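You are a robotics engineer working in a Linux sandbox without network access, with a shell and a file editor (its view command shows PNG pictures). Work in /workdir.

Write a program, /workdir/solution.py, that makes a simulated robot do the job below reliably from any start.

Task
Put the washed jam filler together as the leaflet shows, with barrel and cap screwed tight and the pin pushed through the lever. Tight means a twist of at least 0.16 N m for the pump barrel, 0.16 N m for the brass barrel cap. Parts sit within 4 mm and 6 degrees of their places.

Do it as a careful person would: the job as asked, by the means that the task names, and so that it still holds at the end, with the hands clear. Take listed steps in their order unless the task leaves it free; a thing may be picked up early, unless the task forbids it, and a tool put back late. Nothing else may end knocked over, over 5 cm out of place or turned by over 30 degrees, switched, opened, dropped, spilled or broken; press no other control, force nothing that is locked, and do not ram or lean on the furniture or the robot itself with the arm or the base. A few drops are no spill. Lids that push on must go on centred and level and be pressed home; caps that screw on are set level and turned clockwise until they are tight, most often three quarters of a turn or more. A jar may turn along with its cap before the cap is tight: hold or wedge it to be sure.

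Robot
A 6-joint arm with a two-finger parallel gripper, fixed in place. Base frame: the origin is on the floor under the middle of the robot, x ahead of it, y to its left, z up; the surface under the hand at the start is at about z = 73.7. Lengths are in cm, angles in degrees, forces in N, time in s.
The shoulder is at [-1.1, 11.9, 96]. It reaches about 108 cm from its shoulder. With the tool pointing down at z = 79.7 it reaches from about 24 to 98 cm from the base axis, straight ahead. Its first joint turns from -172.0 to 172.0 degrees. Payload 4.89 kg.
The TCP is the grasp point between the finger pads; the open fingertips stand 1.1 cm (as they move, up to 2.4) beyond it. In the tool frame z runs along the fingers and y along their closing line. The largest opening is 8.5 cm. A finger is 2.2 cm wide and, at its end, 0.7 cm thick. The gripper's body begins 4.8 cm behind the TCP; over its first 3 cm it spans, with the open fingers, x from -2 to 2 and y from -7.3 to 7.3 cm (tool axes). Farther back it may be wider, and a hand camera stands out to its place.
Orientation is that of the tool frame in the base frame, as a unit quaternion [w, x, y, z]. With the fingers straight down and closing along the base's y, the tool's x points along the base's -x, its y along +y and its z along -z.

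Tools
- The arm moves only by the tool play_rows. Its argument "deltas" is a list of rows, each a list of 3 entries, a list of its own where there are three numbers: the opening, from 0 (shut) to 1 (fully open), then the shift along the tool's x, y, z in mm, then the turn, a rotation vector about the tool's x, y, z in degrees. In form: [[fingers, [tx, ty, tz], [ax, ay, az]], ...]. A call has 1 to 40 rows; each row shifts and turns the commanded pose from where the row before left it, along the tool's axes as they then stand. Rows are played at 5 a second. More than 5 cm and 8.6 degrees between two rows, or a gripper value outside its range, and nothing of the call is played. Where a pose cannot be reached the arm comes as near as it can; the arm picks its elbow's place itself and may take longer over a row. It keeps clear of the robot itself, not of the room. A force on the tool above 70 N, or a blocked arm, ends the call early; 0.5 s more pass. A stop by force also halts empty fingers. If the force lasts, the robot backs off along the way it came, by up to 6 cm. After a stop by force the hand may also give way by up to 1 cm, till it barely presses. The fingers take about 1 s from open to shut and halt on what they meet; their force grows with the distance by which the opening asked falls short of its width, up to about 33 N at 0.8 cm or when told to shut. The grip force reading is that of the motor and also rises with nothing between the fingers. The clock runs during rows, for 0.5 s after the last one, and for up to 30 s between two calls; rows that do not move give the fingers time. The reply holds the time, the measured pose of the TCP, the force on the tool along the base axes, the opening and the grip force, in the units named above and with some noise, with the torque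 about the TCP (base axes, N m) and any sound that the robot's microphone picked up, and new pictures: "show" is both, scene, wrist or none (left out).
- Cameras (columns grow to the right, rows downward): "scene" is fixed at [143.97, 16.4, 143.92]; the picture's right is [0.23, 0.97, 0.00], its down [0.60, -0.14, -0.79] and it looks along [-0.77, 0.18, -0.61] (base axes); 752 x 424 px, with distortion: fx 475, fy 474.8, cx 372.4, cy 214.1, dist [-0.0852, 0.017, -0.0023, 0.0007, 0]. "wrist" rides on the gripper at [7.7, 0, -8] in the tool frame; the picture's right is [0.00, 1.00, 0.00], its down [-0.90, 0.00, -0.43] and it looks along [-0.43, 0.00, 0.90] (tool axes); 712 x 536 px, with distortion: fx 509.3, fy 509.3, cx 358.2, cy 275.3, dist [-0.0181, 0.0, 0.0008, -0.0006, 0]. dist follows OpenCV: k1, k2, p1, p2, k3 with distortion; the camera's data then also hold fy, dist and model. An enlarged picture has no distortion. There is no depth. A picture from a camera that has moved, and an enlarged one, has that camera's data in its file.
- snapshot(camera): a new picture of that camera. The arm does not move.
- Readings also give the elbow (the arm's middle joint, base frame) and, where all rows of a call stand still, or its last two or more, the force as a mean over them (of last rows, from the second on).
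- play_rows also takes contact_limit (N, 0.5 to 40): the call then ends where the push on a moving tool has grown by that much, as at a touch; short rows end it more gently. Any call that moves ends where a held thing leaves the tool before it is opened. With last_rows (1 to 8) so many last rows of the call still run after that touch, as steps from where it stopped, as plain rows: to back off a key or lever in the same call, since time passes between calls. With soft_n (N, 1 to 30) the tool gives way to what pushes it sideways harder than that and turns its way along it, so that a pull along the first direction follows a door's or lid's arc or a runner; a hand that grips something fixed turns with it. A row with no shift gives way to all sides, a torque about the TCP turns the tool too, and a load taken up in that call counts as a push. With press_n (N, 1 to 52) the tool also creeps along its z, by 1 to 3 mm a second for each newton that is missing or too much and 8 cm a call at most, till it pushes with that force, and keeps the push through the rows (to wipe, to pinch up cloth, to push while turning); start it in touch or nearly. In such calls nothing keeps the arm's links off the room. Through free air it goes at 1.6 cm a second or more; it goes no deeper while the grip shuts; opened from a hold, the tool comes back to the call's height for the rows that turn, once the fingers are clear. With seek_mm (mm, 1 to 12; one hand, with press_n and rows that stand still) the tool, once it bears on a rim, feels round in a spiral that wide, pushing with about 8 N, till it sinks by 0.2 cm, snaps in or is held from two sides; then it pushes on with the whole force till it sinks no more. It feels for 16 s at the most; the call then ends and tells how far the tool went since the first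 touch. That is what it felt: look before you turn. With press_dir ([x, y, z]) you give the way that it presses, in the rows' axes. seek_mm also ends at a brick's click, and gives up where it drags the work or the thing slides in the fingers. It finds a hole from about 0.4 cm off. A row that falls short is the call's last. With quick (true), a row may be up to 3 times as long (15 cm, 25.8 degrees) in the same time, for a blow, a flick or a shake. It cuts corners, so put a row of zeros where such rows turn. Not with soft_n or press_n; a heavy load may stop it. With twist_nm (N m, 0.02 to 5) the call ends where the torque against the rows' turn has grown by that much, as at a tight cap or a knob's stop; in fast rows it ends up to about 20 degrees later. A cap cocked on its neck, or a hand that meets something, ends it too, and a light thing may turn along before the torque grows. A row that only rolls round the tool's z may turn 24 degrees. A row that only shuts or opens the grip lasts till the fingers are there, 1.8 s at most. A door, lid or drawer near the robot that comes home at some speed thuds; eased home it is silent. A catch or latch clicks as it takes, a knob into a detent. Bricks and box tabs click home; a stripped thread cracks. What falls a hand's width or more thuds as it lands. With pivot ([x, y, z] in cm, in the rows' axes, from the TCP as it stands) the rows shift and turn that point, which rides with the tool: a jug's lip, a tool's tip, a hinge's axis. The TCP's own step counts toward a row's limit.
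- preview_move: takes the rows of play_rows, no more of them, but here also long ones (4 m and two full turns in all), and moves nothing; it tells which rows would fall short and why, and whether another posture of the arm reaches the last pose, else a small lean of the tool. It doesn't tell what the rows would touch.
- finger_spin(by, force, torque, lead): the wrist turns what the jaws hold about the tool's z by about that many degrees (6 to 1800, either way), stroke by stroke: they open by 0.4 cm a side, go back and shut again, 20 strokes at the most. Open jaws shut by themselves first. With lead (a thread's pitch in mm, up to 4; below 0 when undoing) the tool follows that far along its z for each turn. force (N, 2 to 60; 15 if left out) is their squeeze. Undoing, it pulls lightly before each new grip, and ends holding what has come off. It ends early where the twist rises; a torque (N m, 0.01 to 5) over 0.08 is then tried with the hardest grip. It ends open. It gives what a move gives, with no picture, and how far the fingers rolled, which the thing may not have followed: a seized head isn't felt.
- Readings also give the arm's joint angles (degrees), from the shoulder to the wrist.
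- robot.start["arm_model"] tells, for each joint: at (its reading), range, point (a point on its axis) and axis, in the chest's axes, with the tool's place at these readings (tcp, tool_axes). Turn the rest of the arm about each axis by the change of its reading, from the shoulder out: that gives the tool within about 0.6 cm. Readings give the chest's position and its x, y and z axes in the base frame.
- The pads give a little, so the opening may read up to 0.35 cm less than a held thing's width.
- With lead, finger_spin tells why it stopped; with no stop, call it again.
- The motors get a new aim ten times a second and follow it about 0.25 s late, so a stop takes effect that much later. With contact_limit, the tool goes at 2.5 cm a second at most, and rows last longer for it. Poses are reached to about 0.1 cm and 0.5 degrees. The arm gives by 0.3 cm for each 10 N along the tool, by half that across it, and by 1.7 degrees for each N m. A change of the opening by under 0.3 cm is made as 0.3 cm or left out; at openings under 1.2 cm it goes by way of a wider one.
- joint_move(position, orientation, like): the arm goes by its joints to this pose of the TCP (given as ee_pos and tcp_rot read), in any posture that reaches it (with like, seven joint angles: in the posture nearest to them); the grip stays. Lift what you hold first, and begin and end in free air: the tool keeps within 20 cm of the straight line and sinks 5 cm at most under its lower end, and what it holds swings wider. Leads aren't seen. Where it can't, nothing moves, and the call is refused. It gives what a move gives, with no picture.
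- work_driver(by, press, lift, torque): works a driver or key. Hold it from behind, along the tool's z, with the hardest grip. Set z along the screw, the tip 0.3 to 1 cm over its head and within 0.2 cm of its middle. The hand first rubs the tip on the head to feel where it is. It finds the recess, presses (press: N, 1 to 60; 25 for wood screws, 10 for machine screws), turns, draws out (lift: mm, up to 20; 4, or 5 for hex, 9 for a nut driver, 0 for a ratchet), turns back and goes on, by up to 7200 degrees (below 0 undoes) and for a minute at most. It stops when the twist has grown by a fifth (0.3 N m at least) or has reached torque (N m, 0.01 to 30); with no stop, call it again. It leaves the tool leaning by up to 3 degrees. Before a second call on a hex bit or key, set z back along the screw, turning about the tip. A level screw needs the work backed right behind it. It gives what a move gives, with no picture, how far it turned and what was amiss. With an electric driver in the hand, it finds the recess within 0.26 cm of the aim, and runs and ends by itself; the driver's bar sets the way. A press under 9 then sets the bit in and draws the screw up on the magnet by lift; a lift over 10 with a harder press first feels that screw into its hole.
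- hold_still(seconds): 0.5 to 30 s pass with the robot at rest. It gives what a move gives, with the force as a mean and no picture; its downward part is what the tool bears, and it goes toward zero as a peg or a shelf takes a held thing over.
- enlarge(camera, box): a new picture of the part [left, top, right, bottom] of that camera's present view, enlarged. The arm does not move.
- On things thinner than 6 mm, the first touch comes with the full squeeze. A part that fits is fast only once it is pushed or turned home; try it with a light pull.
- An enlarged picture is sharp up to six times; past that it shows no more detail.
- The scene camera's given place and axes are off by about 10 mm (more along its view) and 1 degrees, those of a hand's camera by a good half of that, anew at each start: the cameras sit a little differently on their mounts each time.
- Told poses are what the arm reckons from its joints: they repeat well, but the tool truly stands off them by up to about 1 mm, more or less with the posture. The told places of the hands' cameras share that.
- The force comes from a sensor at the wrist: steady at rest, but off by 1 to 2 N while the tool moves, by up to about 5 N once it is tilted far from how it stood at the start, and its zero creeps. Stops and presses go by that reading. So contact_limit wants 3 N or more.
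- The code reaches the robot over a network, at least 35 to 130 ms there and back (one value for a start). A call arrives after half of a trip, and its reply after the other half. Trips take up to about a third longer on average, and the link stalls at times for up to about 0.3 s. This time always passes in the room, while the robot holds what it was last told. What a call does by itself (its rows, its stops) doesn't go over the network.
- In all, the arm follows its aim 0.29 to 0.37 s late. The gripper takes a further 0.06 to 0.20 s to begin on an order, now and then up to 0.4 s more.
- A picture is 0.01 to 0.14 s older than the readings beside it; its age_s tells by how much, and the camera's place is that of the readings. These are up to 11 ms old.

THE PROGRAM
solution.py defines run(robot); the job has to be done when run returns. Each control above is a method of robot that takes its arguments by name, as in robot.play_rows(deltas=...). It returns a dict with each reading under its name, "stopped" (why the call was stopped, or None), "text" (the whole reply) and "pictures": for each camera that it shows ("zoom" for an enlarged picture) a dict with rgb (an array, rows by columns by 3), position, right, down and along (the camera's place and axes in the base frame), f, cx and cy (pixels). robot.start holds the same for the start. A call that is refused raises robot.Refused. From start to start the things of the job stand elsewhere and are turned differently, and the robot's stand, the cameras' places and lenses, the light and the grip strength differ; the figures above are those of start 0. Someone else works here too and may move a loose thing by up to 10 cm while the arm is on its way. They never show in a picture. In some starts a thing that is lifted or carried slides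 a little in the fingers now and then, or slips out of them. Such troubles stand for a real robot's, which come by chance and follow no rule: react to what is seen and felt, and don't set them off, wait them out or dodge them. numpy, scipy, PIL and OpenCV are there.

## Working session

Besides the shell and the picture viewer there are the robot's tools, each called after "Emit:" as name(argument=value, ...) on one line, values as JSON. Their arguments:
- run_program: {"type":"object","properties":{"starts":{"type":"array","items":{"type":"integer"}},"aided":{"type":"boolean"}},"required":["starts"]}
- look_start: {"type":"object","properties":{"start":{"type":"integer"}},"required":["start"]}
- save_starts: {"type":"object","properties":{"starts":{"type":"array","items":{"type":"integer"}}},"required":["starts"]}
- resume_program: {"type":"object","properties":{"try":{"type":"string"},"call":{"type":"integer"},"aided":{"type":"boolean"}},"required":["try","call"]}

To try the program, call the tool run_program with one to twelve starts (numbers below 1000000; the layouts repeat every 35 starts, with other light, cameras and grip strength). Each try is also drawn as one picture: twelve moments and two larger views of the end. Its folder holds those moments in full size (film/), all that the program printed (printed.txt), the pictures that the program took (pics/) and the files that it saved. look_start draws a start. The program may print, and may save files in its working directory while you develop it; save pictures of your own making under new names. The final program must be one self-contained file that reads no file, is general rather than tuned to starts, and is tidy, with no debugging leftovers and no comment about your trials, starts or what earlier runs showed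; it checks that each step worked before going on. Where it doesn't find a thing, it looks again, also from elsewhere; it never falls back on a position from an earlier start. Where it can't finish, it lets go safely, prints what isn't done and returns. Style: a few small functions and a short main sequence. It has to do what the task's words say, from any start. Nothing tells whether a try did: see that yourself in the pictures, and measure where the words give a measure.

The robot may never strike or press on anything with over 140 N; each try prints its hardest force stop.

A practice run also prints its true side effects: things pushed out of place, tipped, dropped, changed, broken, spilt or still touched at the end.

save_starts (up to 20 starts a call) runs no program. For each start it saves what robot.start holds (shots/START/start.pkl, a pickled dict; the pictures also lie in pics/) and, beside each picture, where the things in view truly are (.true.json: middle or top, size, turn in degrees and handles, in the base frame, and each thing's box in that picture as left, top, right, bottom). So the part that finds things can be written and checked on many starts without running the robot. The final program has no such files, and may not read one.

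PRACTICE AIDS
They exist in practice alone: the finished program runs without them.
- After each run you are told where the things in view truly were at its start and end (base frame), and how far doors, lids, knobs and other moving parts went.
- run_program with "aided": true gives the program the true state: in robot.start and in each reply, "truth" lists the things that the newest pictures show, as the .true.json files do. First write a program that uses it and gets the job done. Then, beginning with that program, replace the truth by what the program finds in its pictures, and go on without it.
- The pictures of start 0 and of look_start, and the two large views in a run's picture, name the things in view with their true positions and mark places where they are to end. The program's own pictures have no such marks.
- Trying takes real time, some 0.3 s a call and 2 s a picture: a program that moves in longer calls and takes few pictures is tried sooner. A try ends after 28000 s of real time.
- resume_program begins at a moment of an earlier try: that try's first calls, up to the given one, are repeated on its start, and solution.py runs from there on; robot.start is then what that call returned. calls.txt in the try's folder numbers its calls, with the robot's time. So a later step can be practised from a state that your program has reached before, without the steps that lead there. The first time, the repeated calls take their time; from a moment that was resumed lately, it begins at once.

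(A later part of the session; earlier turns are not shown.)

```bash
cd /workdir && ls && wc -l src/* exp/* && cat src/a_geometry.py
```

```text
built.py
exp
mont.py
pics
runs
shots
show.py
solution.py
src
start0
tab.py
v
  240 src/a_geometry.py
   82 src/b_models.py
  309 src/c_vision.py
   29 exp/d1.py
   17 exp/dev.py
   17 exp/e1.py
   22 exp/e2.py
   21 exp/e3.py
   91 exp/fitdev.py
   88 exp/lib0.py
    5 exp/m1.pkl
   17 exp/m1.py
    8 exp/m2.pkl
   19 exp/m2.py
   24 exp/m3.py
    1 exp/m4.pkl
   25 exp/m4.py
   24 exp/m5.py
   21 exp/models0.py
 1060 total
"""Puts the jam filler together. Lengths are in cm, angles in degrees, forces in N.

Every part has a small solid model. The models are fitted to the edges in the cameras' pictures to
tell where a part lies or how it sits in the fingers, and they keep the arm's moves clear.
"""
import functools
import itertools

import cv2
import numpy as np
from scipy.spatial.transform import Rotation

X, Y, Z = np.eye(3)


class Failed(Exception):
    """A step did not work out."""


# ---------------------------------------------------------------- poses

def unit(v):
    return np.asarray(v, float) / (np.linalg.norm(v, axis=-1, keepdims=True) + 1e-12)


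def pose(rotation=np.eye(3), place=(0, 0, 0)):
    T = np.eye(4)
    T[:3, :3], T[:3, 3] = rotation, place
    return T


def shift(*place):
    return pose(place=np.hstack(place))


def turn(axis, degrees, about=(0, 0, 0)):
    R = cv2.Rodrigues(unit(axis) * np.radians(degrees))[0]
    return pose(R, about - R @ about)


def inv(T):
    return pose(T[:3, :3].T, -T[:3, :3].T @ T[:3, 3])


def apply(T, points):
    return np.asarray(points) @ T[:3, :3].T + T[:3, 3]


def rotvec(T):
    return Rotation.from_matrix(T[:3, :3]).as_rotvec()


def angle(a, b):
    return float(np.degrees(np.arccos(np.clip(unit(a) @ unit(b), -1, 1))))


def apart(A, B):
    """Distance and angle between two poses."""
    cosine = (np.sum(A[:3, :3] * B[:3, :3]) - 1) / 2
    return np.linalg.norm(A[:3, 3] - B[:3, 3]), np.degrees(np.arccos(np.clip(cosine, -1, 1)))


def heading(degrees):
    return np.array([np.cos(np.radians(degrees)), np.sin(np.radians(degrees)), 0])


def frame(place, z, y):
    """The pose with this z axis and a y axis as near to y as can be."""
    x = unit(np.cross(y, z))
    return pose(np.c_[x, np.cross(unit(z), x), unit(z)], place)


def swing(a, b, about=(0, 0, 0)):
    """The least turn that takes direction a to direction b."""
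    return turn(np.cross(a, b) + 1e-9 * np.cross(a, [1, 2, 3]), angle(a, b), about)


def between(A, B, step, step_degrees):
    """Poses on the straight way from A (left out) to B."""
    length, degrees = apart(A, B)
    count, axis = int(max(length / step, degrees / step_degrees)) + 1, rotvec(inv(A) @ B)
    return [shift((B - A)[:3, 3] * k) @ A @ turn(axis, degrees * k) for k in np.arange(1, count + 1) / count]


# ---------------------------------------------------------------- solids

class Solid:
    """A profile of (radius, height) points, anticlockwise, swept round a point or a rectangle."""

    def __init__(self, profile, colour, half=(0, 0), at=np.eye(4), drawn=True):
        self.profile, self.half = np.array(profile, float), np.array(half, float)
        self.colour, self.at, self.back, self.drawn = colour, at, inv(at), drawn
        self.sides = np.roll(self.profile, -1, 0) - self.profile
        self.normals = unit(self.sides[:, ::-1] * [1, -1])
        low, high = self.profile.min(0), self.profile.max(0)
        self.middle = apply(at, [0, 0, (low[1] + high[1]) / 2])
        self.radius = np.hypot(np.linalg.norm(half) + high[0], (high[1] - low[1]) / 2)

    def _field(self):
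        """The signed distance to the profile, as a table with its first cell and cell size."""
        cell = max(0.02, np.ptp(self.profile, axis=0).max() / 400)
        low = np.array([0, self.profile[:, 1].min()]) - 0.5
        corners = np.where((self.profile[:, :1] == 0) & [True, False], -1, self.profile)
        inside = np.zeros(((self.profile.max(0) + 0.5 - low) / cell).astype(int)[::-1], np.uint8)
        cv2.fillPoly(inside, [np.round((corners - low) / cell).astype(np.int32)], 1)
        depth = np.maximum(cv2.distanceTransform(inside, cv2.DIST_L2, 5) - 1, 0)
        return (cv2.distanceTransform(1 - inside, cv2.DIST_L2, 5) - depth) * cell, low, cell

    def distance(self, points):
        table, low, cell = self._field
        p = apply(self.back, points)
        out = np.maximum(np.abs(p[:, :2]) - self.half, 0)
        r, z = (np.hypot(out[:, 0], out[:, 1]) - low[0]) / cell, (p[:, 2] - low[1]) / cell
        i, j = np.minimum(r, table.shape[1] - 1), np.clip(z, 0, table.shape[0] - 1)
        near = table[(j + 0.5).astype(int), (i + 0.5).astype(int)]
        beyond = np.hypot(r - i, z - j) * cell
        return np.where(beyond > 0, np.sqrt(near ** 2 + beyond * (beyond + 1)), near)

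    def ring(self, radius, spacing):
        """Points of the swept outline at this radius, and their outward directions."""
        count = max(4, 4 * round(2 * np.pi * radius / spacing / 4))
        a = (np.arange(count) + 0.5) * 2 * np.pi / count
        outward = np.c_[np.cos(a), np.sin(a)]
        feet, outward = [np.sign(outward) * self.half], [outward]
        for k, sign in itertools.product((0, 1), (-1, 1)):
            count = round(2 * self.half[1 - k] / spacing)
            along = ((np.arange(count) + 0.5) / max(count, 1) * 2 - 1)[:, None] * np.eye(2)[1 - k]
            feet.append((along + sign * np.eye(2)[k]) * self.half)
            outward.append(np.tile(sign * np.eye(2)[k], (count, 1)))
        return np.vstack(feet) + radius * np.vstack(outward), np.vstack(outward)

    @functools.lru_cache(256)
    def skin(self, spacing, start=0.0):
        """Points all over the surface, and their normals."""
        points, normals = [], []
        for corner, side, normal in zip(self.profile, self.sides, self.normals):
            count = int(np.ceil(np.linalg.norm(side) / spacing - start))
            for r, z in corner + np.outer((np.arange(count) + start) / max(count, 1), side):
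                if r > 0:
                    xy, out = self.ring(r, spacing)
                    points.append(np.c_[xy, np.full(len(xy), z)])
                    normals.append(np.c_[out * normal[0], np.full(len(xy), normal[1])])
            if (corner[0] == 0) != (corner[0] + side[0] == 0):
                x, y = np.meshgrid(*[np.linspace(-h, h, int(2 * h / spacing) + 3)[1:-1] for h in self.half])
                points.append(np.c_[x.ravel(), y.ravel(), np.full(x.size, corner[1])])
                normals.append(np.tile([0, 0, normal[1]], (x.size, 1)))
        return apply(self.at, np.vstack(points)), np.vstack(normals) @ self.at[:3, :3].T

    @functools.lru_cache(256)
    def _rims(self, spacing):
        """Per point of the profile's swept corners: place, tangent, both normals, sharpness."""
        rows = []
        for (r, z), after, before in zip(self.profile, self.normals, np.roll(self.normals, 1, 0)):
            if r > 0:
                xy, out = self.ring(r, spacing if self.half.any() else min(spacing, r * 0.6))
                one = np.ones(len(xy))
                row = np.c_[xy, z * one, -out[:, 1], out[:, 0], 0 * one, out * before[0], before[1] * one,
                            out * after[0], after[1] * one, (before @ after < 0.8) * one]
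                rows.append(row[4:] if self.half.any() and r < spacing else row)
        return np.split(np.vstack(rows), [3, 6, 9, 12], axis=1)

    def edges(self, eye, spacing):
        """Points and tangents of the creases and outlines that face the eye."""
        eye = apply(self.back, eye)
        p, tangent, before, after, sharp = self._rims(spacing)
        one, other = np.sum((eye - p) * before, 1) > 0, np.sum((eye - p) * after, 1) > 0
        keep = (one != other) | (one & (sharp[:, 0] > 0))
        points, tangents = [p[keep]], [tangent[keep]]
        feet = {(a * self.half[0], b * self.half[1]) for a in (-1, 1) for b in (-1, 1)}
        for corner, side, normal in zip(self.profile, self.sides, self.normals):
            count = round(np.hypot(*side) / spacing)
            if count == 0 or abs(normal[0]) < 0.1 or corner[0] == 0:
                continue
            r, z = (corner + np.outer((np.arange(count) + 0.5) / count, side)).T
            for foot, sign in itertools.product(feet, (-1, 1)):
                ex, ey = eye[:2] - foot
                cosine = (corner @ normal - eye[2] * normal[1]) / (normal[0] * np.hypot(ex, ey) + 1e-9)
                if abs(cosine) < 1:
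                    a = np.arctan2(ey, ex) + sign * np.arccos(cosine)
                    out = np.array([np.cos(a), np.sin(a)])
                    if min(out * foot) >= 0:
                        points.append(np.column_stack([foot + r[:, None] * out, z]))
                        tangents.append(np.tile(unit([*(out * side[0]), side[1]]), (count, 1)))
        return apply(self.at, np.vstack(points)), np.vstack(tangents) @ self.at[:3, :3].T


def rod(outline, colour, **more):
    """A turned solid without a bore."""
    return Solid([(0, outline[0][1]), *outline, (0, outline[-1][1])], colour, **more)


def tube(inner, outer, low, high, colour, **more):
    return Solid([(inner, low), (outer, low), (outer, high), (inner, high)], colour, **more)


def block(xs, ys, zs, colour, bevel=0.0, at=np.eye(4), drawn=True):
    r, low, high = bevel or 0.03, min(zs), max(zs)
    arc = [(r * np.cos(a), r - r * np.sin(a)) for a in np.radians([90, 60, 30, 0])] if bevel else [(r, 0)]
    return rod([(a, low + b) for a, b in arc] + [(a, high - b) for a, b in arc[::-1]], colour, drawn=drawn,
               half=(np.ptp(xs) / 2 - r, np.ptp(ys) / 2 - r), at=at @ shift(np.mean(xs), np.mean(ys), 0))


class Shape:
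    """Solids that are fixed to each other."""

    def __init__(self, *solids):
        self.solids = solids
        points = self.points(1.0)
        self.middle = (points.min(0) + points.max(0)) / 2
        self.radius = np.linalg.norm(points - self.middle, axis=1).max()

    @functools.lru_cache(128)
    def points(self, spacing):
        return np.vstack([solid.skin(spacing)[0] for solid in self.solids])

    def distance(self, points):
        return np.min([solid.distance(points) for solid in self.solids], axis=0)

    def hides(self, points, eye):
        """Which points lie behind this shape as seen from the eye."""
        ray = unit(eye - points)
        nearest = np.sum((self.middle - points) * ray, 1)
        chord = self.radius ** 2 - np.sum((points + ray * nearest[:, None] - self.middle) ** 2, 1)
        half = np.sqrt(np.maximum(chord, 0))
        gone = np.maximum(nearest - half, 0.08)
        end = np.minimum(nearest + half, np.linalg.norm(eye - points, axis=1))
        hidden, live = np.zeros(len(points), bool), np.flatnonzero(gone < end)
        while len(live):
            d = self.distance(points[live] + ray[live] * gone[live, None])
            hidden[live] = d < -0.015
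            gone[live] += np.maximum(d, np.clip(gone[live] * 0.3, 0.06, 0.25))
            live = live[~hidden[live] & (gone[live] < end[live])]
        return hidden

    def edges(self, eye, spacing):
        found = [solid.edges(eye, spacing) for solid in self.solids if solid.drawn]
        points, tangents = (np.vstack(column) for column in zip(*found))
        seen = ~self.hides(points, eye)
        return points[seen], tangents[seen]
```

```bash
cd /workdir && cat src/b_models.py && cat src/c_vision.py
```

```text
# ---------------------------------------------------------------- the things of the job

def wire_ring(radius, height, wire):
    around = np.radians(np.arange(0, 360, 30))
    return Solid(np.c_[radius + wire * np.cos(around), height + wire * np.sin(around)], "steel")


# Places on the base, whose origin is on the table under the barrel's axis.
PORT = shift(0, -5.7, 4.52) @ turn(X, 90)
FORK = shift(-7.5, 0, 17.1) @ turn(X, 90)
SOCKET = shift(0, 9.51, 0)
TRAY = shift(0, -10.11, 1.1)

TABLE_HALF = np.array([60, 31])
TABLE = Shape(block((-60, 60), (-31, 31), (-3, 0), "ground"))
BASE = Shape(
    block((-10.02, 5.98), (-14.18, 13.53), (0.1, 1.09), "steel", 0.15),
    block((-2.98, 2.98), (-3.47, 12.49), (1.09, 5.89), "steel", 0.15),
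    Solid([(0.85, 5.89), (1.96, 5.89), (1.96, 6.93), (1.8, 7.09), (0.95, 7.09), (0.85, 6.99)], "steel"),
    Solid([(1.75, 5.89), (2.4, 5.89), (2.4, 7.34), (1.9, 7.34), (1.75, 7.19)], "steel", at=SOCKET),
    Solid([(0.63, -2.23), (1.26, -2.23), (1.26, 0), (0.78, 0), (0.63, -0.15)], "steel", at=PORT),
    tube(0.04, 0.37, 1.09, 1.42, "black", half=(2.9, 3.7), at=TRAY),
    block((-8.69, -6.31), (-1.14, 1.14), (1.09, 16.15), "steel", 0.15),
    block((-8.69, -8.45), (-0.55, 0.55), (16.15, 17.39), "steel"),
    tube(0.42, 1.19, 0.55, 1.15, "steel", at=FORK),
    tube(0.42, 1.19, -1.15, -0.55, "steel", at=FORK))
RACK = Shape(
    block((-10, 10), (-8.5, 8.5), (0, 0.5), "green", 0.12),
    *[block((x - a, x + a), (y - b, y + b), (0.5, top), "green") for x, y, a, b, top in [
        (-5.6, 6.0, 0.25, 0.8, 2.5), (2.0, 6.0, 0.25, 0.8, 2.5), (-4.05, -1.35, 0.78, 0.25, 2.7),
        (-4.05, -5.35, 1.3, 0.25, 2.1), (5.55, 1.1, 1.05, 0.25, 2.3), (5.55, -5.95, 0.88, 0.25, 2.6)]])
STAND = Shape(rod([(4.5, 0), (4.5, 0.4), (2.5, 0.6), (2.2, 1.4), (1.8, 1.4), (1.8, 0.5)], "green"))
LEAFLET = Shape(
    block((-21, 21), (0, 29.7), (-0.4, 0), "white", at=shift(0, -9.65, 0.3) @ turn(X, 62)),
    block((-21, 21), (-9, 9.65), (0, 0.4), "white", drawn=False))

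PAN = Shape(rod([(0.5, 0), (0.5, 1.8), (0.3, 1.8), (0.3, 0.24)], "black", half=(2.28, 3.09)))
NOZZLE = Shape(rod([(0.48, 0), (0.59, 0.11), (0.59, 2.2), (1.14, 2.2), (1.14, 4.02), (0.43, 4.25),
                    (0.43, 8.6), (0.26, 9.6)], "steel"))
VALVE = Shape(rod([(0.72, 0), (0.8, 0.08), (0.8, 1.2), (1.21, 1.2), (1.21, 1.5), (1.05, 1.7), (0.6, 1.7),
                   (0.6, 3.1), (0.5, 3.2)], "red"))
SPRING = Shape(wire_ring(1.59, 3.42, 0.11), tube(1.52, 1.66, 0, 3.25, "steel"))
BARREL = Shape(Solid([(2.1, 0), (2.45, 0), (2.45, 5.96), (2.28, 5.96), (2.28, 7), (2.1, 7)], "steel"))
PISTON = Shape(rod([(1.85, 0), (1.95, 0.1), (1.95, 0.68)], "white"), rod([(1.95, 0.68), (1.95, 0.98)], "black"),
               rod([(1.95, 0.98), (1.95, 1.55)], "white"), rod([(0.6, 1.55), (0.6, 5.6), (0.5, 5.7)], "steel"))
CAP = Shape(Solid([(2.35, 0), (2.78, 0), (2.78, 1.6), (2.66, 1.71), (0.65, 1.71), (0.65, 1.1), (2.35, 1.1)], "yellow"))
LEVER = Shape(tube(0.42, 0.9, -0.5, 0.5, "steel", at=turn(X, 90)),
              block((-0.59, 0.59), (-0.48, 0.48), (0.75, 10.55), "steel"),
              rod([(0.87, 10.55), (1.03, 15.0), (0.72, 15.5)], "black"))
PIN = Shape(rod([(0.16, 0), (0.28, 0.18), (0.28, 3.02)], "steel"),
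            rod([(0.7, 3.02), (0.8, 3.12), (0.8, 5.22), (0.65, 5.38)], "blue"))
HOPPER = Shape(Solid([(1.3, 0), (1.69, 0), (1.69, 1.36), (2.4, 1.36), (2.4, 3.4), (5.2, 6.8), (5.2, 12), (4.9, 12),
                      (4.9, 6.9), (1.3, 3.4)], "white"))
LID = Shape(rod([(4.8, 0), (4.8, 0.62), (5.4, 0.62), (5.4, 0.93)], "yellow"),
            rod([(1.05, 0.93), (1.05, 3.1), (0.85, 3.3)], "black"))


def fingertip(gap):
    """How far the fingertips stand beyond the TCP at this opening."""
    return np.sqrt(32.5 - (gap / 2 - 0.55) ** 2) - 3.36


@functools.lru_cache(128)
def fingers(gap):
    y, tip, solids = gap / 2, fingertip(gap), []
    knee, hinge = np.array([0, y + 1.9, tip - 4.5]), np.array([0, 6.1, -6.3 - 0.36 * gap])
    for side in (np.eye(4), turn(Z, 180)):
        solids += [block((-1.1, 1.1), (y, y + 0.73), (tip - 3.7, tip), "black", at=side),
                   block((-0.8, 0.8), (y + 0.7, y + 1.42), (tip - 3.7, tip - 0.55), "black", at=side, drawn=False),
                   block((-1.95, 1.95), (y + 0.1, y + 1.5), (tip - 5.6, tip - 3.65), "black", at=side, drawn=False),
                   block((-1.4, 1.4), (-0.75, 0.75), (-0.7, np.linalg.norm(hinge - knee) + 0.7), "black",
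                         at=side @ frame(knee, hinge - knee, Y), drawn=False)]
    return Shape(*solids)


PALM = Shape(block((-2, 2), (-4.2, 4.2), (-9, -4.8), "black"),
             block((-3, 3), (-3.8, 3.8), (-10, -6.8), "black"),
             rod([(4, -20), (4, -8.5)], "black"),
             block((-5.8, -3), (-1.8, 1.8), (-12, -7.2), "black"),
             block((3, 10.6), (-1.9, 1.9), (-11.8, -7.2), "black"))


# ---------------------------------------------------------------- pictures

MOUNT = shift(7.66, 0, -7.95) @ turn(Y, -25.42) @ turn(Z, 90)
COLOURS = ["steel", "white", "black", "red", "blue", "yellow", "green", "ground"]


class Body:
    """A shape at a pose, in the room or in the tool's frame, and how sure that pose is."""

    def __init__(self, shape, T, doubt=(1, 1, 1, 5, 5, 5), on_tool=False):
        self.shape, self.on_tool = shape, on_tool
        self.expect(T, doubt)

    def expect(self, T, doubt):
        self.T, self.prior, self.doubt = T, T, np.r_[doubt[:3], np.radians(doubt[3:])]

    @property
    def middle(self):
        return apply(self.T, self.shape.middle)


def ramp(values, zero, one):
    return np.clip((values - zero) / (one - zero), 0, 1)


class View:
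    """A picture. Its camera is a Body: the true place of the lens against the told one."""

    def __init__(self, picture, camera, gap=None, tool=None):
        axes = Rotation.from_matrix(np.c_[picture["right"], picture["down"], picture["along"]])
        self.told, self.camera = pose(axes.as_matrix(), picture["position"]), camera
        self.tool = self.told @ inv(MOUNT) if tool is None else tool
        self.f, self.centre, self.rgb = picture["f"], np.array([picture["cx"], picture["cy"]]), picture["rgb"]
        self.size = np.array(self.rgb.shape[1::-1])
        self.hand = [] if gap is None else [Body(fingers(round(gap, 1)), np.eye(4), on_tool=True)]
        if tool is not None:
            self.hand.append(Body(PALM, np.eye(4), on_tool=True))
        if "dist" in picture:
            lens = np.array([[self.f, 0, picture["cx"]], [0, self.f, picture["cy"]], [0, 0, 1]])
            self.rgb = cv2.undistort(self.rgb, lens, np.array(picture["dist"]))

    def to_lens(self, body=None):
        room = inv(self.told @ self.camera.T)
        return room if body is None else room @ self.tool @ body.T if body.on_tool else room @ body.T

    def pixels(self, points):
        return points[..., :2] / np.maximum(points[..., 2:], 0.5) * self.f + self.centre

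    def shows(self, point, border=0):
        pixel = self.pixels(apply(self.to_lens(), point))
        return np.all((pixel > border) & (pixel < self.size - border), axis=-1)

    def slopes(self):
        lab = cv2.GaussianBlur(cv2.cvtColor(self.rgb.astype(np.float32) / 255, cv2.COLOR_RGB2Lab), (0, 0), 1.0)
        return cv2.Sobel(lab, -1, 1, 0, scale=1 / 8), cv2.Sobel(lab, -1, 0, 1, scale=1 / 8)

    def colours(self):
        """How much each pixel looks like each of COLOURS (0 to 255), judged against the wood."""
        rgb = cv2.GaussianBlur(self.rgb.astype(np.float32), (0, 0), 0.8)
        warm, gold = np.moveaxis(-np.diff(np.log(rgb + 8), axis=2), 2, 0)
        wood = (warm > 0.1) & (warm < 0.6) & (gold > 0.3) & (gold < 0.9) & (rgb[..., 0] > 90)
        enough = wood.mean() > 0.05
        tint = (warm + gold) / (np.median((warm + gold)[wood]) if enough else 0.8)
        light = rgb.max(2) / (np.median(rgb[wood, 0]) if enough else 190)
        blue = ramp(gold, -0.08, -0.3) * ramp(warm, 0, -0.2)
        green = ramp(warm, -0.08, -0.25) * ramp(gold, 0, 0.15)
        red = ramp(warm - gold, 0.25, 0.55)
        yellow = ramp(gold - 0.6 * warm, 0.38, 0.58) * (1 - green)
        black = ramp(light, 0.55, 0.3) * (1 - green) * (1 - blue) * ramp(tint, 1.2, 0.8)
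        steel = ramp(tint, 0.85, 0.5) * (1 - green) * (1 - blue) * ramp(light, 0.15, 0.35)
        white = ramp(tint, 0.75, 0.45) * (1 - green) * (1 - blue) * ramp(light, 0.5, 0.85)
        ground = np.maximum(green, ramp(tint, 0.5, 0.8) * (1 - yellow) * (1 - red) * (1 - black))
        return (np.dstack([steel, white, black, red, blue, yellow, green, ground]) * 255).astype(np.uint8)

    def lines(self):
        """How strong an edge each pixel has in each of eight directions (0 to 255)."""
        gx, gy = self.slopes
        doubled = np.sum(gy * gy - gx * gx, 2) - 2j * np.sum(gx * gy, 2)
        size = np.sqrt(np.abs(doubled))
        strength = size ** 2 / (size ** 2 + 4) * 255
        return np.dstack([ramp((doubled * np.exp(-0.25j * np.pi * k)).real / (size ** 2 + 1e-6), 0.5, 0.9) * strength
                          for k in range(8)]).astype(np.uint8)

    def uncovered(self, bodies):
        """A mask of the pixels that show neither the fingers nor one of these bodies."""
        mask = np.ones(self.size[::-1], np.uint8)
        for body in self.hand + list(bodies):
            for solid in body.shape.solids:
                outline = self.pixels(apply(self.to_lens(body), solid.skin(1.0)[0]))
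                cv2.fillConvexPoly(mask, cv2.convexHull(outline.astype(np.int32)), 0)
        return cv2.erode(mask, np.ones((7, 7)), borderValue=0)


# ---------------------------------------------------------------- fitting shapes to edges

class Sighting:
    """A body's visible edge points in a view, each with the picture's edges across from it."""

    def __init__(self, body, view, reach, others=()):
        self.body, self.view = body, view
        lens = view.to_lens(body)
        points, tangents = body.shape.edges(inv(lens)[:3, 3], np.clip(round(body.shape.radius / 25, 2), 0.12, 0.4))
        seen = apply(lens, points)
        keep = np.all((view.pixels(seen) > 4) & (view.pixels(seen) < view.size - 5), axis=1) & (seen[:, 2] > 2)
        for other in [*view.hand, *others]:
            if other.shape is not body.shape:
                back = inv(view.to_lens(other))
                keep[keep] = ~other.shape.hides(apply(back, seen[keep]), back[:3, 3])
        self.points, pixels = points[keep], view.pixels(seen[keep])
        self.normals = unit(view.pixels(apply(lens, (points + 0.01 * tangents)[keep])) - pixels)[:, ::-1] * [1, -1]
        self.scale = view.f / np.median(seen[keep, 2]) if keep.any() else 1
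        self.owner, self.place, self.strength = np.zeros((3, 0), int)
        if keep.any():
            self._scan(pixels, int(reach * self.scale + 4))

    def _scan(self, pixels, width):
        grid = (pixels[:, None] + self.normals[:, None] * np.arange(-width, width + 1)[:, None]).astype(np.float32)
        gx, gy = (cv2.remap(slope, grid, None, cv2.INTER_LINEAR) for slope in self.view.slopes)
        across = np.linalg.norm(gx * self.normals[:, :1, None] + gy * self.normals[:, 1:, None], axis=2)
        before, peak, after = across[:, :-2], across[:, 1:-1], across[:, 2:]
        at = np.nonzero((peak > before) & (peak >= after) & (peak > 0.3))
        fraction = 0.5 * (before - after)[at] / (before - 2 * peak + after)[at]
        squareness = peak[at] ** 2 / np.sum(gx ** 2 + gy ** 2, 2)[:, 1:-1][at]
        self.owner = at[0]
        self.place = np.sum(pixels * self.normals, 1)[at[0]] + at[1] + 1 - width + fraction
        self.strength = peak[at] / (peak[at] + 2) * squareness ** 6

    def match(self, tolerance):
        """The points in the lens's frame, their miss in pixels, and how well an edge backs each."""
        seen = apply(self.view.to_lens(self.body), self.points)
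        miss = self.place - np.sum(self.view.pixels(seen) * self.normals, 1)[self.owner]
        weight = self.strength * np.exp(-0.5 * (miss / np.hypot(tolerance * self.scale, 0.8)) ** 2)
        total = np.bincount(self.owner, weight, len(seen))
        return seen, np.bincount(self.owner, weight * miss, len(seen)) / (total + 1e-9), total / (total + 0.25)


def adjust(sightings, free, tolerance):
    """One least-squares step of the free bodies and cameras toward the edges."""
    rows, misses = [], []
    for k, body in enumerate(free):
        rows.append(np.zeros((6, len(free), 6)))
        rows[-1][:, k] = np.kron(np.eye(2), body.T[:3, :3]) / body.doubt[:, None]
        misses.append(np.r_[(body.prior - body.T)[:3, 3], rotvec(body.prior @ inv(body.T))] / body.doubt)
    for s in sightings:
        seen, miss, backing = s.match(tolerance)
        weight = np.sqrt(backing / max(1, len(seen) / 150)) / np.hypot(0.03 * s.scale, 1)
        pull = np.c_[s.normals, -np.sum(s.normals * seen[:, :2], 1) / seen[:, 2]] * (weight * s.view.f / seen[:, 2])[:, None]
        rows.append(np.zeros((len(seen), len(free), 6)))
        misses.append(miss * weight)
        if s.body in free:
            own = pull @ s.view.to_lens(s.body)[:3, :3]
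            rows[-1][:, free.index(s.body)] = np.c_[own, np.cross(s.points, own)]
        if s.view.camera in free:
            rows[-1][:, free.index(s.view.camera)] = -np.c_[pull, np.cross(seen, pull)]
    J = np.vstack(rows).reshape(-1, 6 * len(free))
    for body, step in zip(free, np.linalg.solve(J.T @ J, J.T @ np.concatenate(misses)).reshape(-1, 6)):
        body.T = body.T @ pose(cv2.Rodrigues(step[3:])[0], step[:3])


def sight(bodies, views, reach, others):
    return [Sighting(body, view, reach, others) for body in bodies for view in views
            if body.on_tool or view.shows(apply(body.T, body.shape.points(2.0))).any()]


def support(sightings):
    """The share of the edge points that the pictures bear out."""
    backing = np.concatenate([np.zeros(8)] + [s.match(0.03)[2] for s in sightings])
    return float(np.mean(ramp(backing, 0.2, 0.55)))


def fit(bodies, views, reaches=(0.5, 0.2, 0.08), others=(), free=None):
    """Moves the bodies onto their edges, looking ever less far. Returns the support."""
    for reach in reaches:
        sightings = sight(bodies, views, reach, others)
        for share in (0.5, 0.5, 0.35, 0.25, 0.18, 0.18):
            adjust(sightings, bodies if free is None else free, reach * share)
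    return support(sightings)


def colour_match(body, views, others=()):
    """How far the body's visible surface has its colours in the pictures."""
    spacing, found = round(body.shape.radius / 7, 2), [np.zeros(1)]
    for view, solid in itertools.product(views, [s for s in body.shape.solids if s.drawn]):
        lens, (points, normals) = view.to_lens(body), solid.skin(spacing, 0.5)
        seen = apply(lens, points[np.sum(unit(inv(lens)[:3, 3] - points) * normals, 1) > 0.4])
        seen = seen[np.all((view.pixels(seen) > 0) & (view.pixels(seen) < view.size - 1), axis=1)]
        for other in {body, *view.hand, *others} if len(seen) else ():
            back = inv(view.to_lens(other))
            seen = seen[~other.shape.hides(apply(back, seen), back[:3, 3])]
        u, v = np.round(view.pixels(seen)).astype(int).T
        found.append(view.colours[v, u, COLOURS.index(solid.colour)] / 255)
    return float(np.mean(np.concatenate(found)))


# ---------------------------------------------------------------- searching for a shape

class Template:
    """A resting shape seen from above: coloured spots, spots of ground round it, and edges."""

    def __init__(self, shape, rest):
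        eye, spots = apply(inv(rest), [0.1, 0.2, 300]), []
        for solid in (s for s in shape.solids if s.drawn):
            points, normals = solid.skin(round(min(shape.radius / 14, 0.6), 2), 0.1)
            points = points[(normals @ rest[2, :3] > 0.5)]
            points = points[~shape.hides(points, eye)]
            spots.append(np.c_[apply(rest, points), np.full(len(points), COLOURS.index(solid.colour))])
        outline = cv2.convexHull(apply(rest, shape.points(0.5))[:, :2].astype(np.float32))[:, 0]
        ways = np.array([heading(a)[:2] for a in range(15, 360, 30)])
        reach = np.max(outline @ ways.T, axis=0) + 0.5 + shape.radius / 8
        halo = ways * np.min(reach / np.maximum(ways @ ways.T, 1e-3), axis=1)[:, None]
        self.spots = np.vstack([self.thin(np.vstack(spots), 26),
                                np.c_[halo, np.zeros(12), np.full(12, COLOURS.index("ground"))]])
        points, tangents = shape.edges(eye, round(shape.radius / 20, 2))
        edges = np.c_[apply(rest, points), apply(rest, points + 0.1 * tangents)]
        self.edges = self.thin(edges[np.abs(tangents @ rest[2, :3]) < 0.95], 70)

    @staticmethod
    def thin(rows, count):
        """So many rows whose points lie far from each other."""
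        chosen, gaps = [], np.full(len(rows), np.inf)
        for _ in range(count):
            chosen.append(rows[np.argmax(gaps)])
            gaps = np.minimum(gaps, np.linalg.norm(rows[:, :2] - chosen[-1][:2], axis=1))
        return np.array(chosen)

    def score(self, guesses, views, masks, tolerance=None):
        """Scores rows of (x, y, z, yaw) by colour and, given a tolerance, by edges."""
        sums, counts = np.zeros((2, 2, len(guesses)))
        for view, mask in zip(views, masks):
            inside = np.flatnonzero(view.shows(guesses[:, :3], -60))
            u, v = self._project(self.spots[:, :3], guesses[inside], view).astype(int)
            sums[0, inside] += np.mean(view.colours[v, u, self.spots[:, 3].astype(int)] * mask[v, u], 1)
            counts[0, inside] += np.mean(mask[v, u], 1)
            if tolerance and len(inside):
                start, end = (self._project(p, guesses[inside], view) for p in np.hsplit(self.edges, 2))
                way = np.round(np.arctan2(*(end - start)[::-1]) * 8 / np.pi).astype(int) % 8
                width = int(tolerance * view.f / np.linalg.norm(guesses[inside[0], :3] - view.told[:3, 3])) | 1
                u, v = start.astype(int)
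                sums[1, inside] += np.mean(cv2.dilate(view.lines, np.ones((width, width)))[v, u, way] * mask[v, u], 1)
                counts[1, inside] += np.mean(mask[v, u], 1)
        return np.sum(sums / 255 / (counts + 0.15), axis=0)

    @staticmethod
    def _project(points, guesses, view):
        lens, (x, y, z) = view.to_lens(), points.T
        terms = np.c_[np.cos(guesses[:, 3]), np.sin(guesses[:, 3]), np.ones(len(guesses))].astype(np.float32)
        places = apply(lens, guesses[:, :3]).astype(np.float32)
        u, v, depth = (terms @ np.array([a * x + b * y, b * x - a * y, c * z], np.float32) + places[:, k:k + 1]
                       for k, (a, b, c) in enumerate(lens[:3, :3]))
        scale = np.float32(view.f) / np.maximum(depth, 1)
        return np.array([np.clip(w * scale + float(c + 0.5), 0, int(n - 1)) for w, c, n in zip((u, v), view.centre, view.size)])


def best_spread(guesses, scores, cell, each, count):
    """The best guesses, at most so many in each square cell."""
    order = np.argsort(-scores)[:60 * count]
    key = np.floor(guesses[order, :2] / cell) @ [1, 1000]
    grouped = np.argsort(key, kind="stable")
    rank = np.arange(len(key)) - np.searchsorted(key[grouped], key[grouped])
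    return guesses[order[np.sort(grouped[rank < each])[:count]]]


def search(shape, rest, views, masks, ground, lifts=(0,), round_=False, count=2):
    """Likely poses of a resting shape, from coarse to fine. ground(step) gives the places to try."""
    template, step = Template(shape, rest), max(0.5, shape.radius / 8)
    yaw_step = 0 if round_ else 2 * np.pi / np.clip(round(6 * shape.radius / step), 16, 36)
    places = ground(step)
    yaws = np.arange(0, 6.28, yaw_step or 7)
    guesses = np.c_[np.repeat(places + np.median(lifts) * Z, len(yaws), 0), np.tile(yaws, len(places))]
    scores = np.concatenate([template.score(chunk, views, masks) for chunk in np.array_split(guesses, 1 + len(guesses) // 8000)])
    guesses = best_spread(guesses, scores, 6 * step, 25, 300)
    guesses = np.vstack([guesses + [0, 0, lift - np.median(lifts), 0] for lift in lifts])
    while step > 0.2:
        step, yaw_step = step / 2, yaw_step / 2
        around = np.array(list(itertools.product((-step, step), (-step, step), [0], {-yaw_step, yaw_step}))) / 2
        guesses = (guesses[:, None] + around).reshape(-1, 4)
        guesses = best_spread(guesses, template.score(guesses, views, masks, step), 3, 40, 200)
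    found = []
    while len(guesses) and len(found) < count:
        found.append(shift(guesses[0, :3]) @ turn(Z, np.degrees(guesses[0, 3])) @ rest)
        gaps = guesses - guesses[0]
        guesses = guesses[(np.hypot(gaps[:, 0], gaps[:, 1]) > 1.2) | (np.cos(gaps[:, 3]) < 0.8)]
    return found


def resting(shape, T):
    """This attitude of the shape, set down on z = 0 with its middle over the origin."""
    return shift(-apply(T, shape.middle)[:2], -apply(T, shape.points(0.3))[:, 2].min()) @ T


def find_table(view, height):
    """The table top's pose, where the most wood shows in the scene picture."""
    x, y = np.meshgrid(*[np.arange(-160.0, 161)] * 2)
    pixels = view.pixels(apply(view.to_lens(), np.dstack([x, y, 0 * x + height]))).astype(np.float32)
    wood = cv2.remap(view.colours[..., -1] / np.float32(255) - 0.15, pixels, None, cv2.INTER_LINEAR)
    found = []
    for yaw in range(0, 180, 2):
        turned = cv2.warpAffine(wood, cv2.getRotationMatrix2D((160, 160), yaw, 1), x.shape)
        _, share, _, place = cv2.minMaxLoc(cv2.blur(turned, tuple(2 * TABLE_HALF), borderType=cv2.BORDER_CONSTANT))
        found.append((share, yaw, place))
    share, yaw, place = max(found)
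    if share < 0.15:
        raise Failed("the table is not in the scene picture")
    return turn(Z, yaw) @ shift(place[0] - 160, place[1] - 160, height)
```

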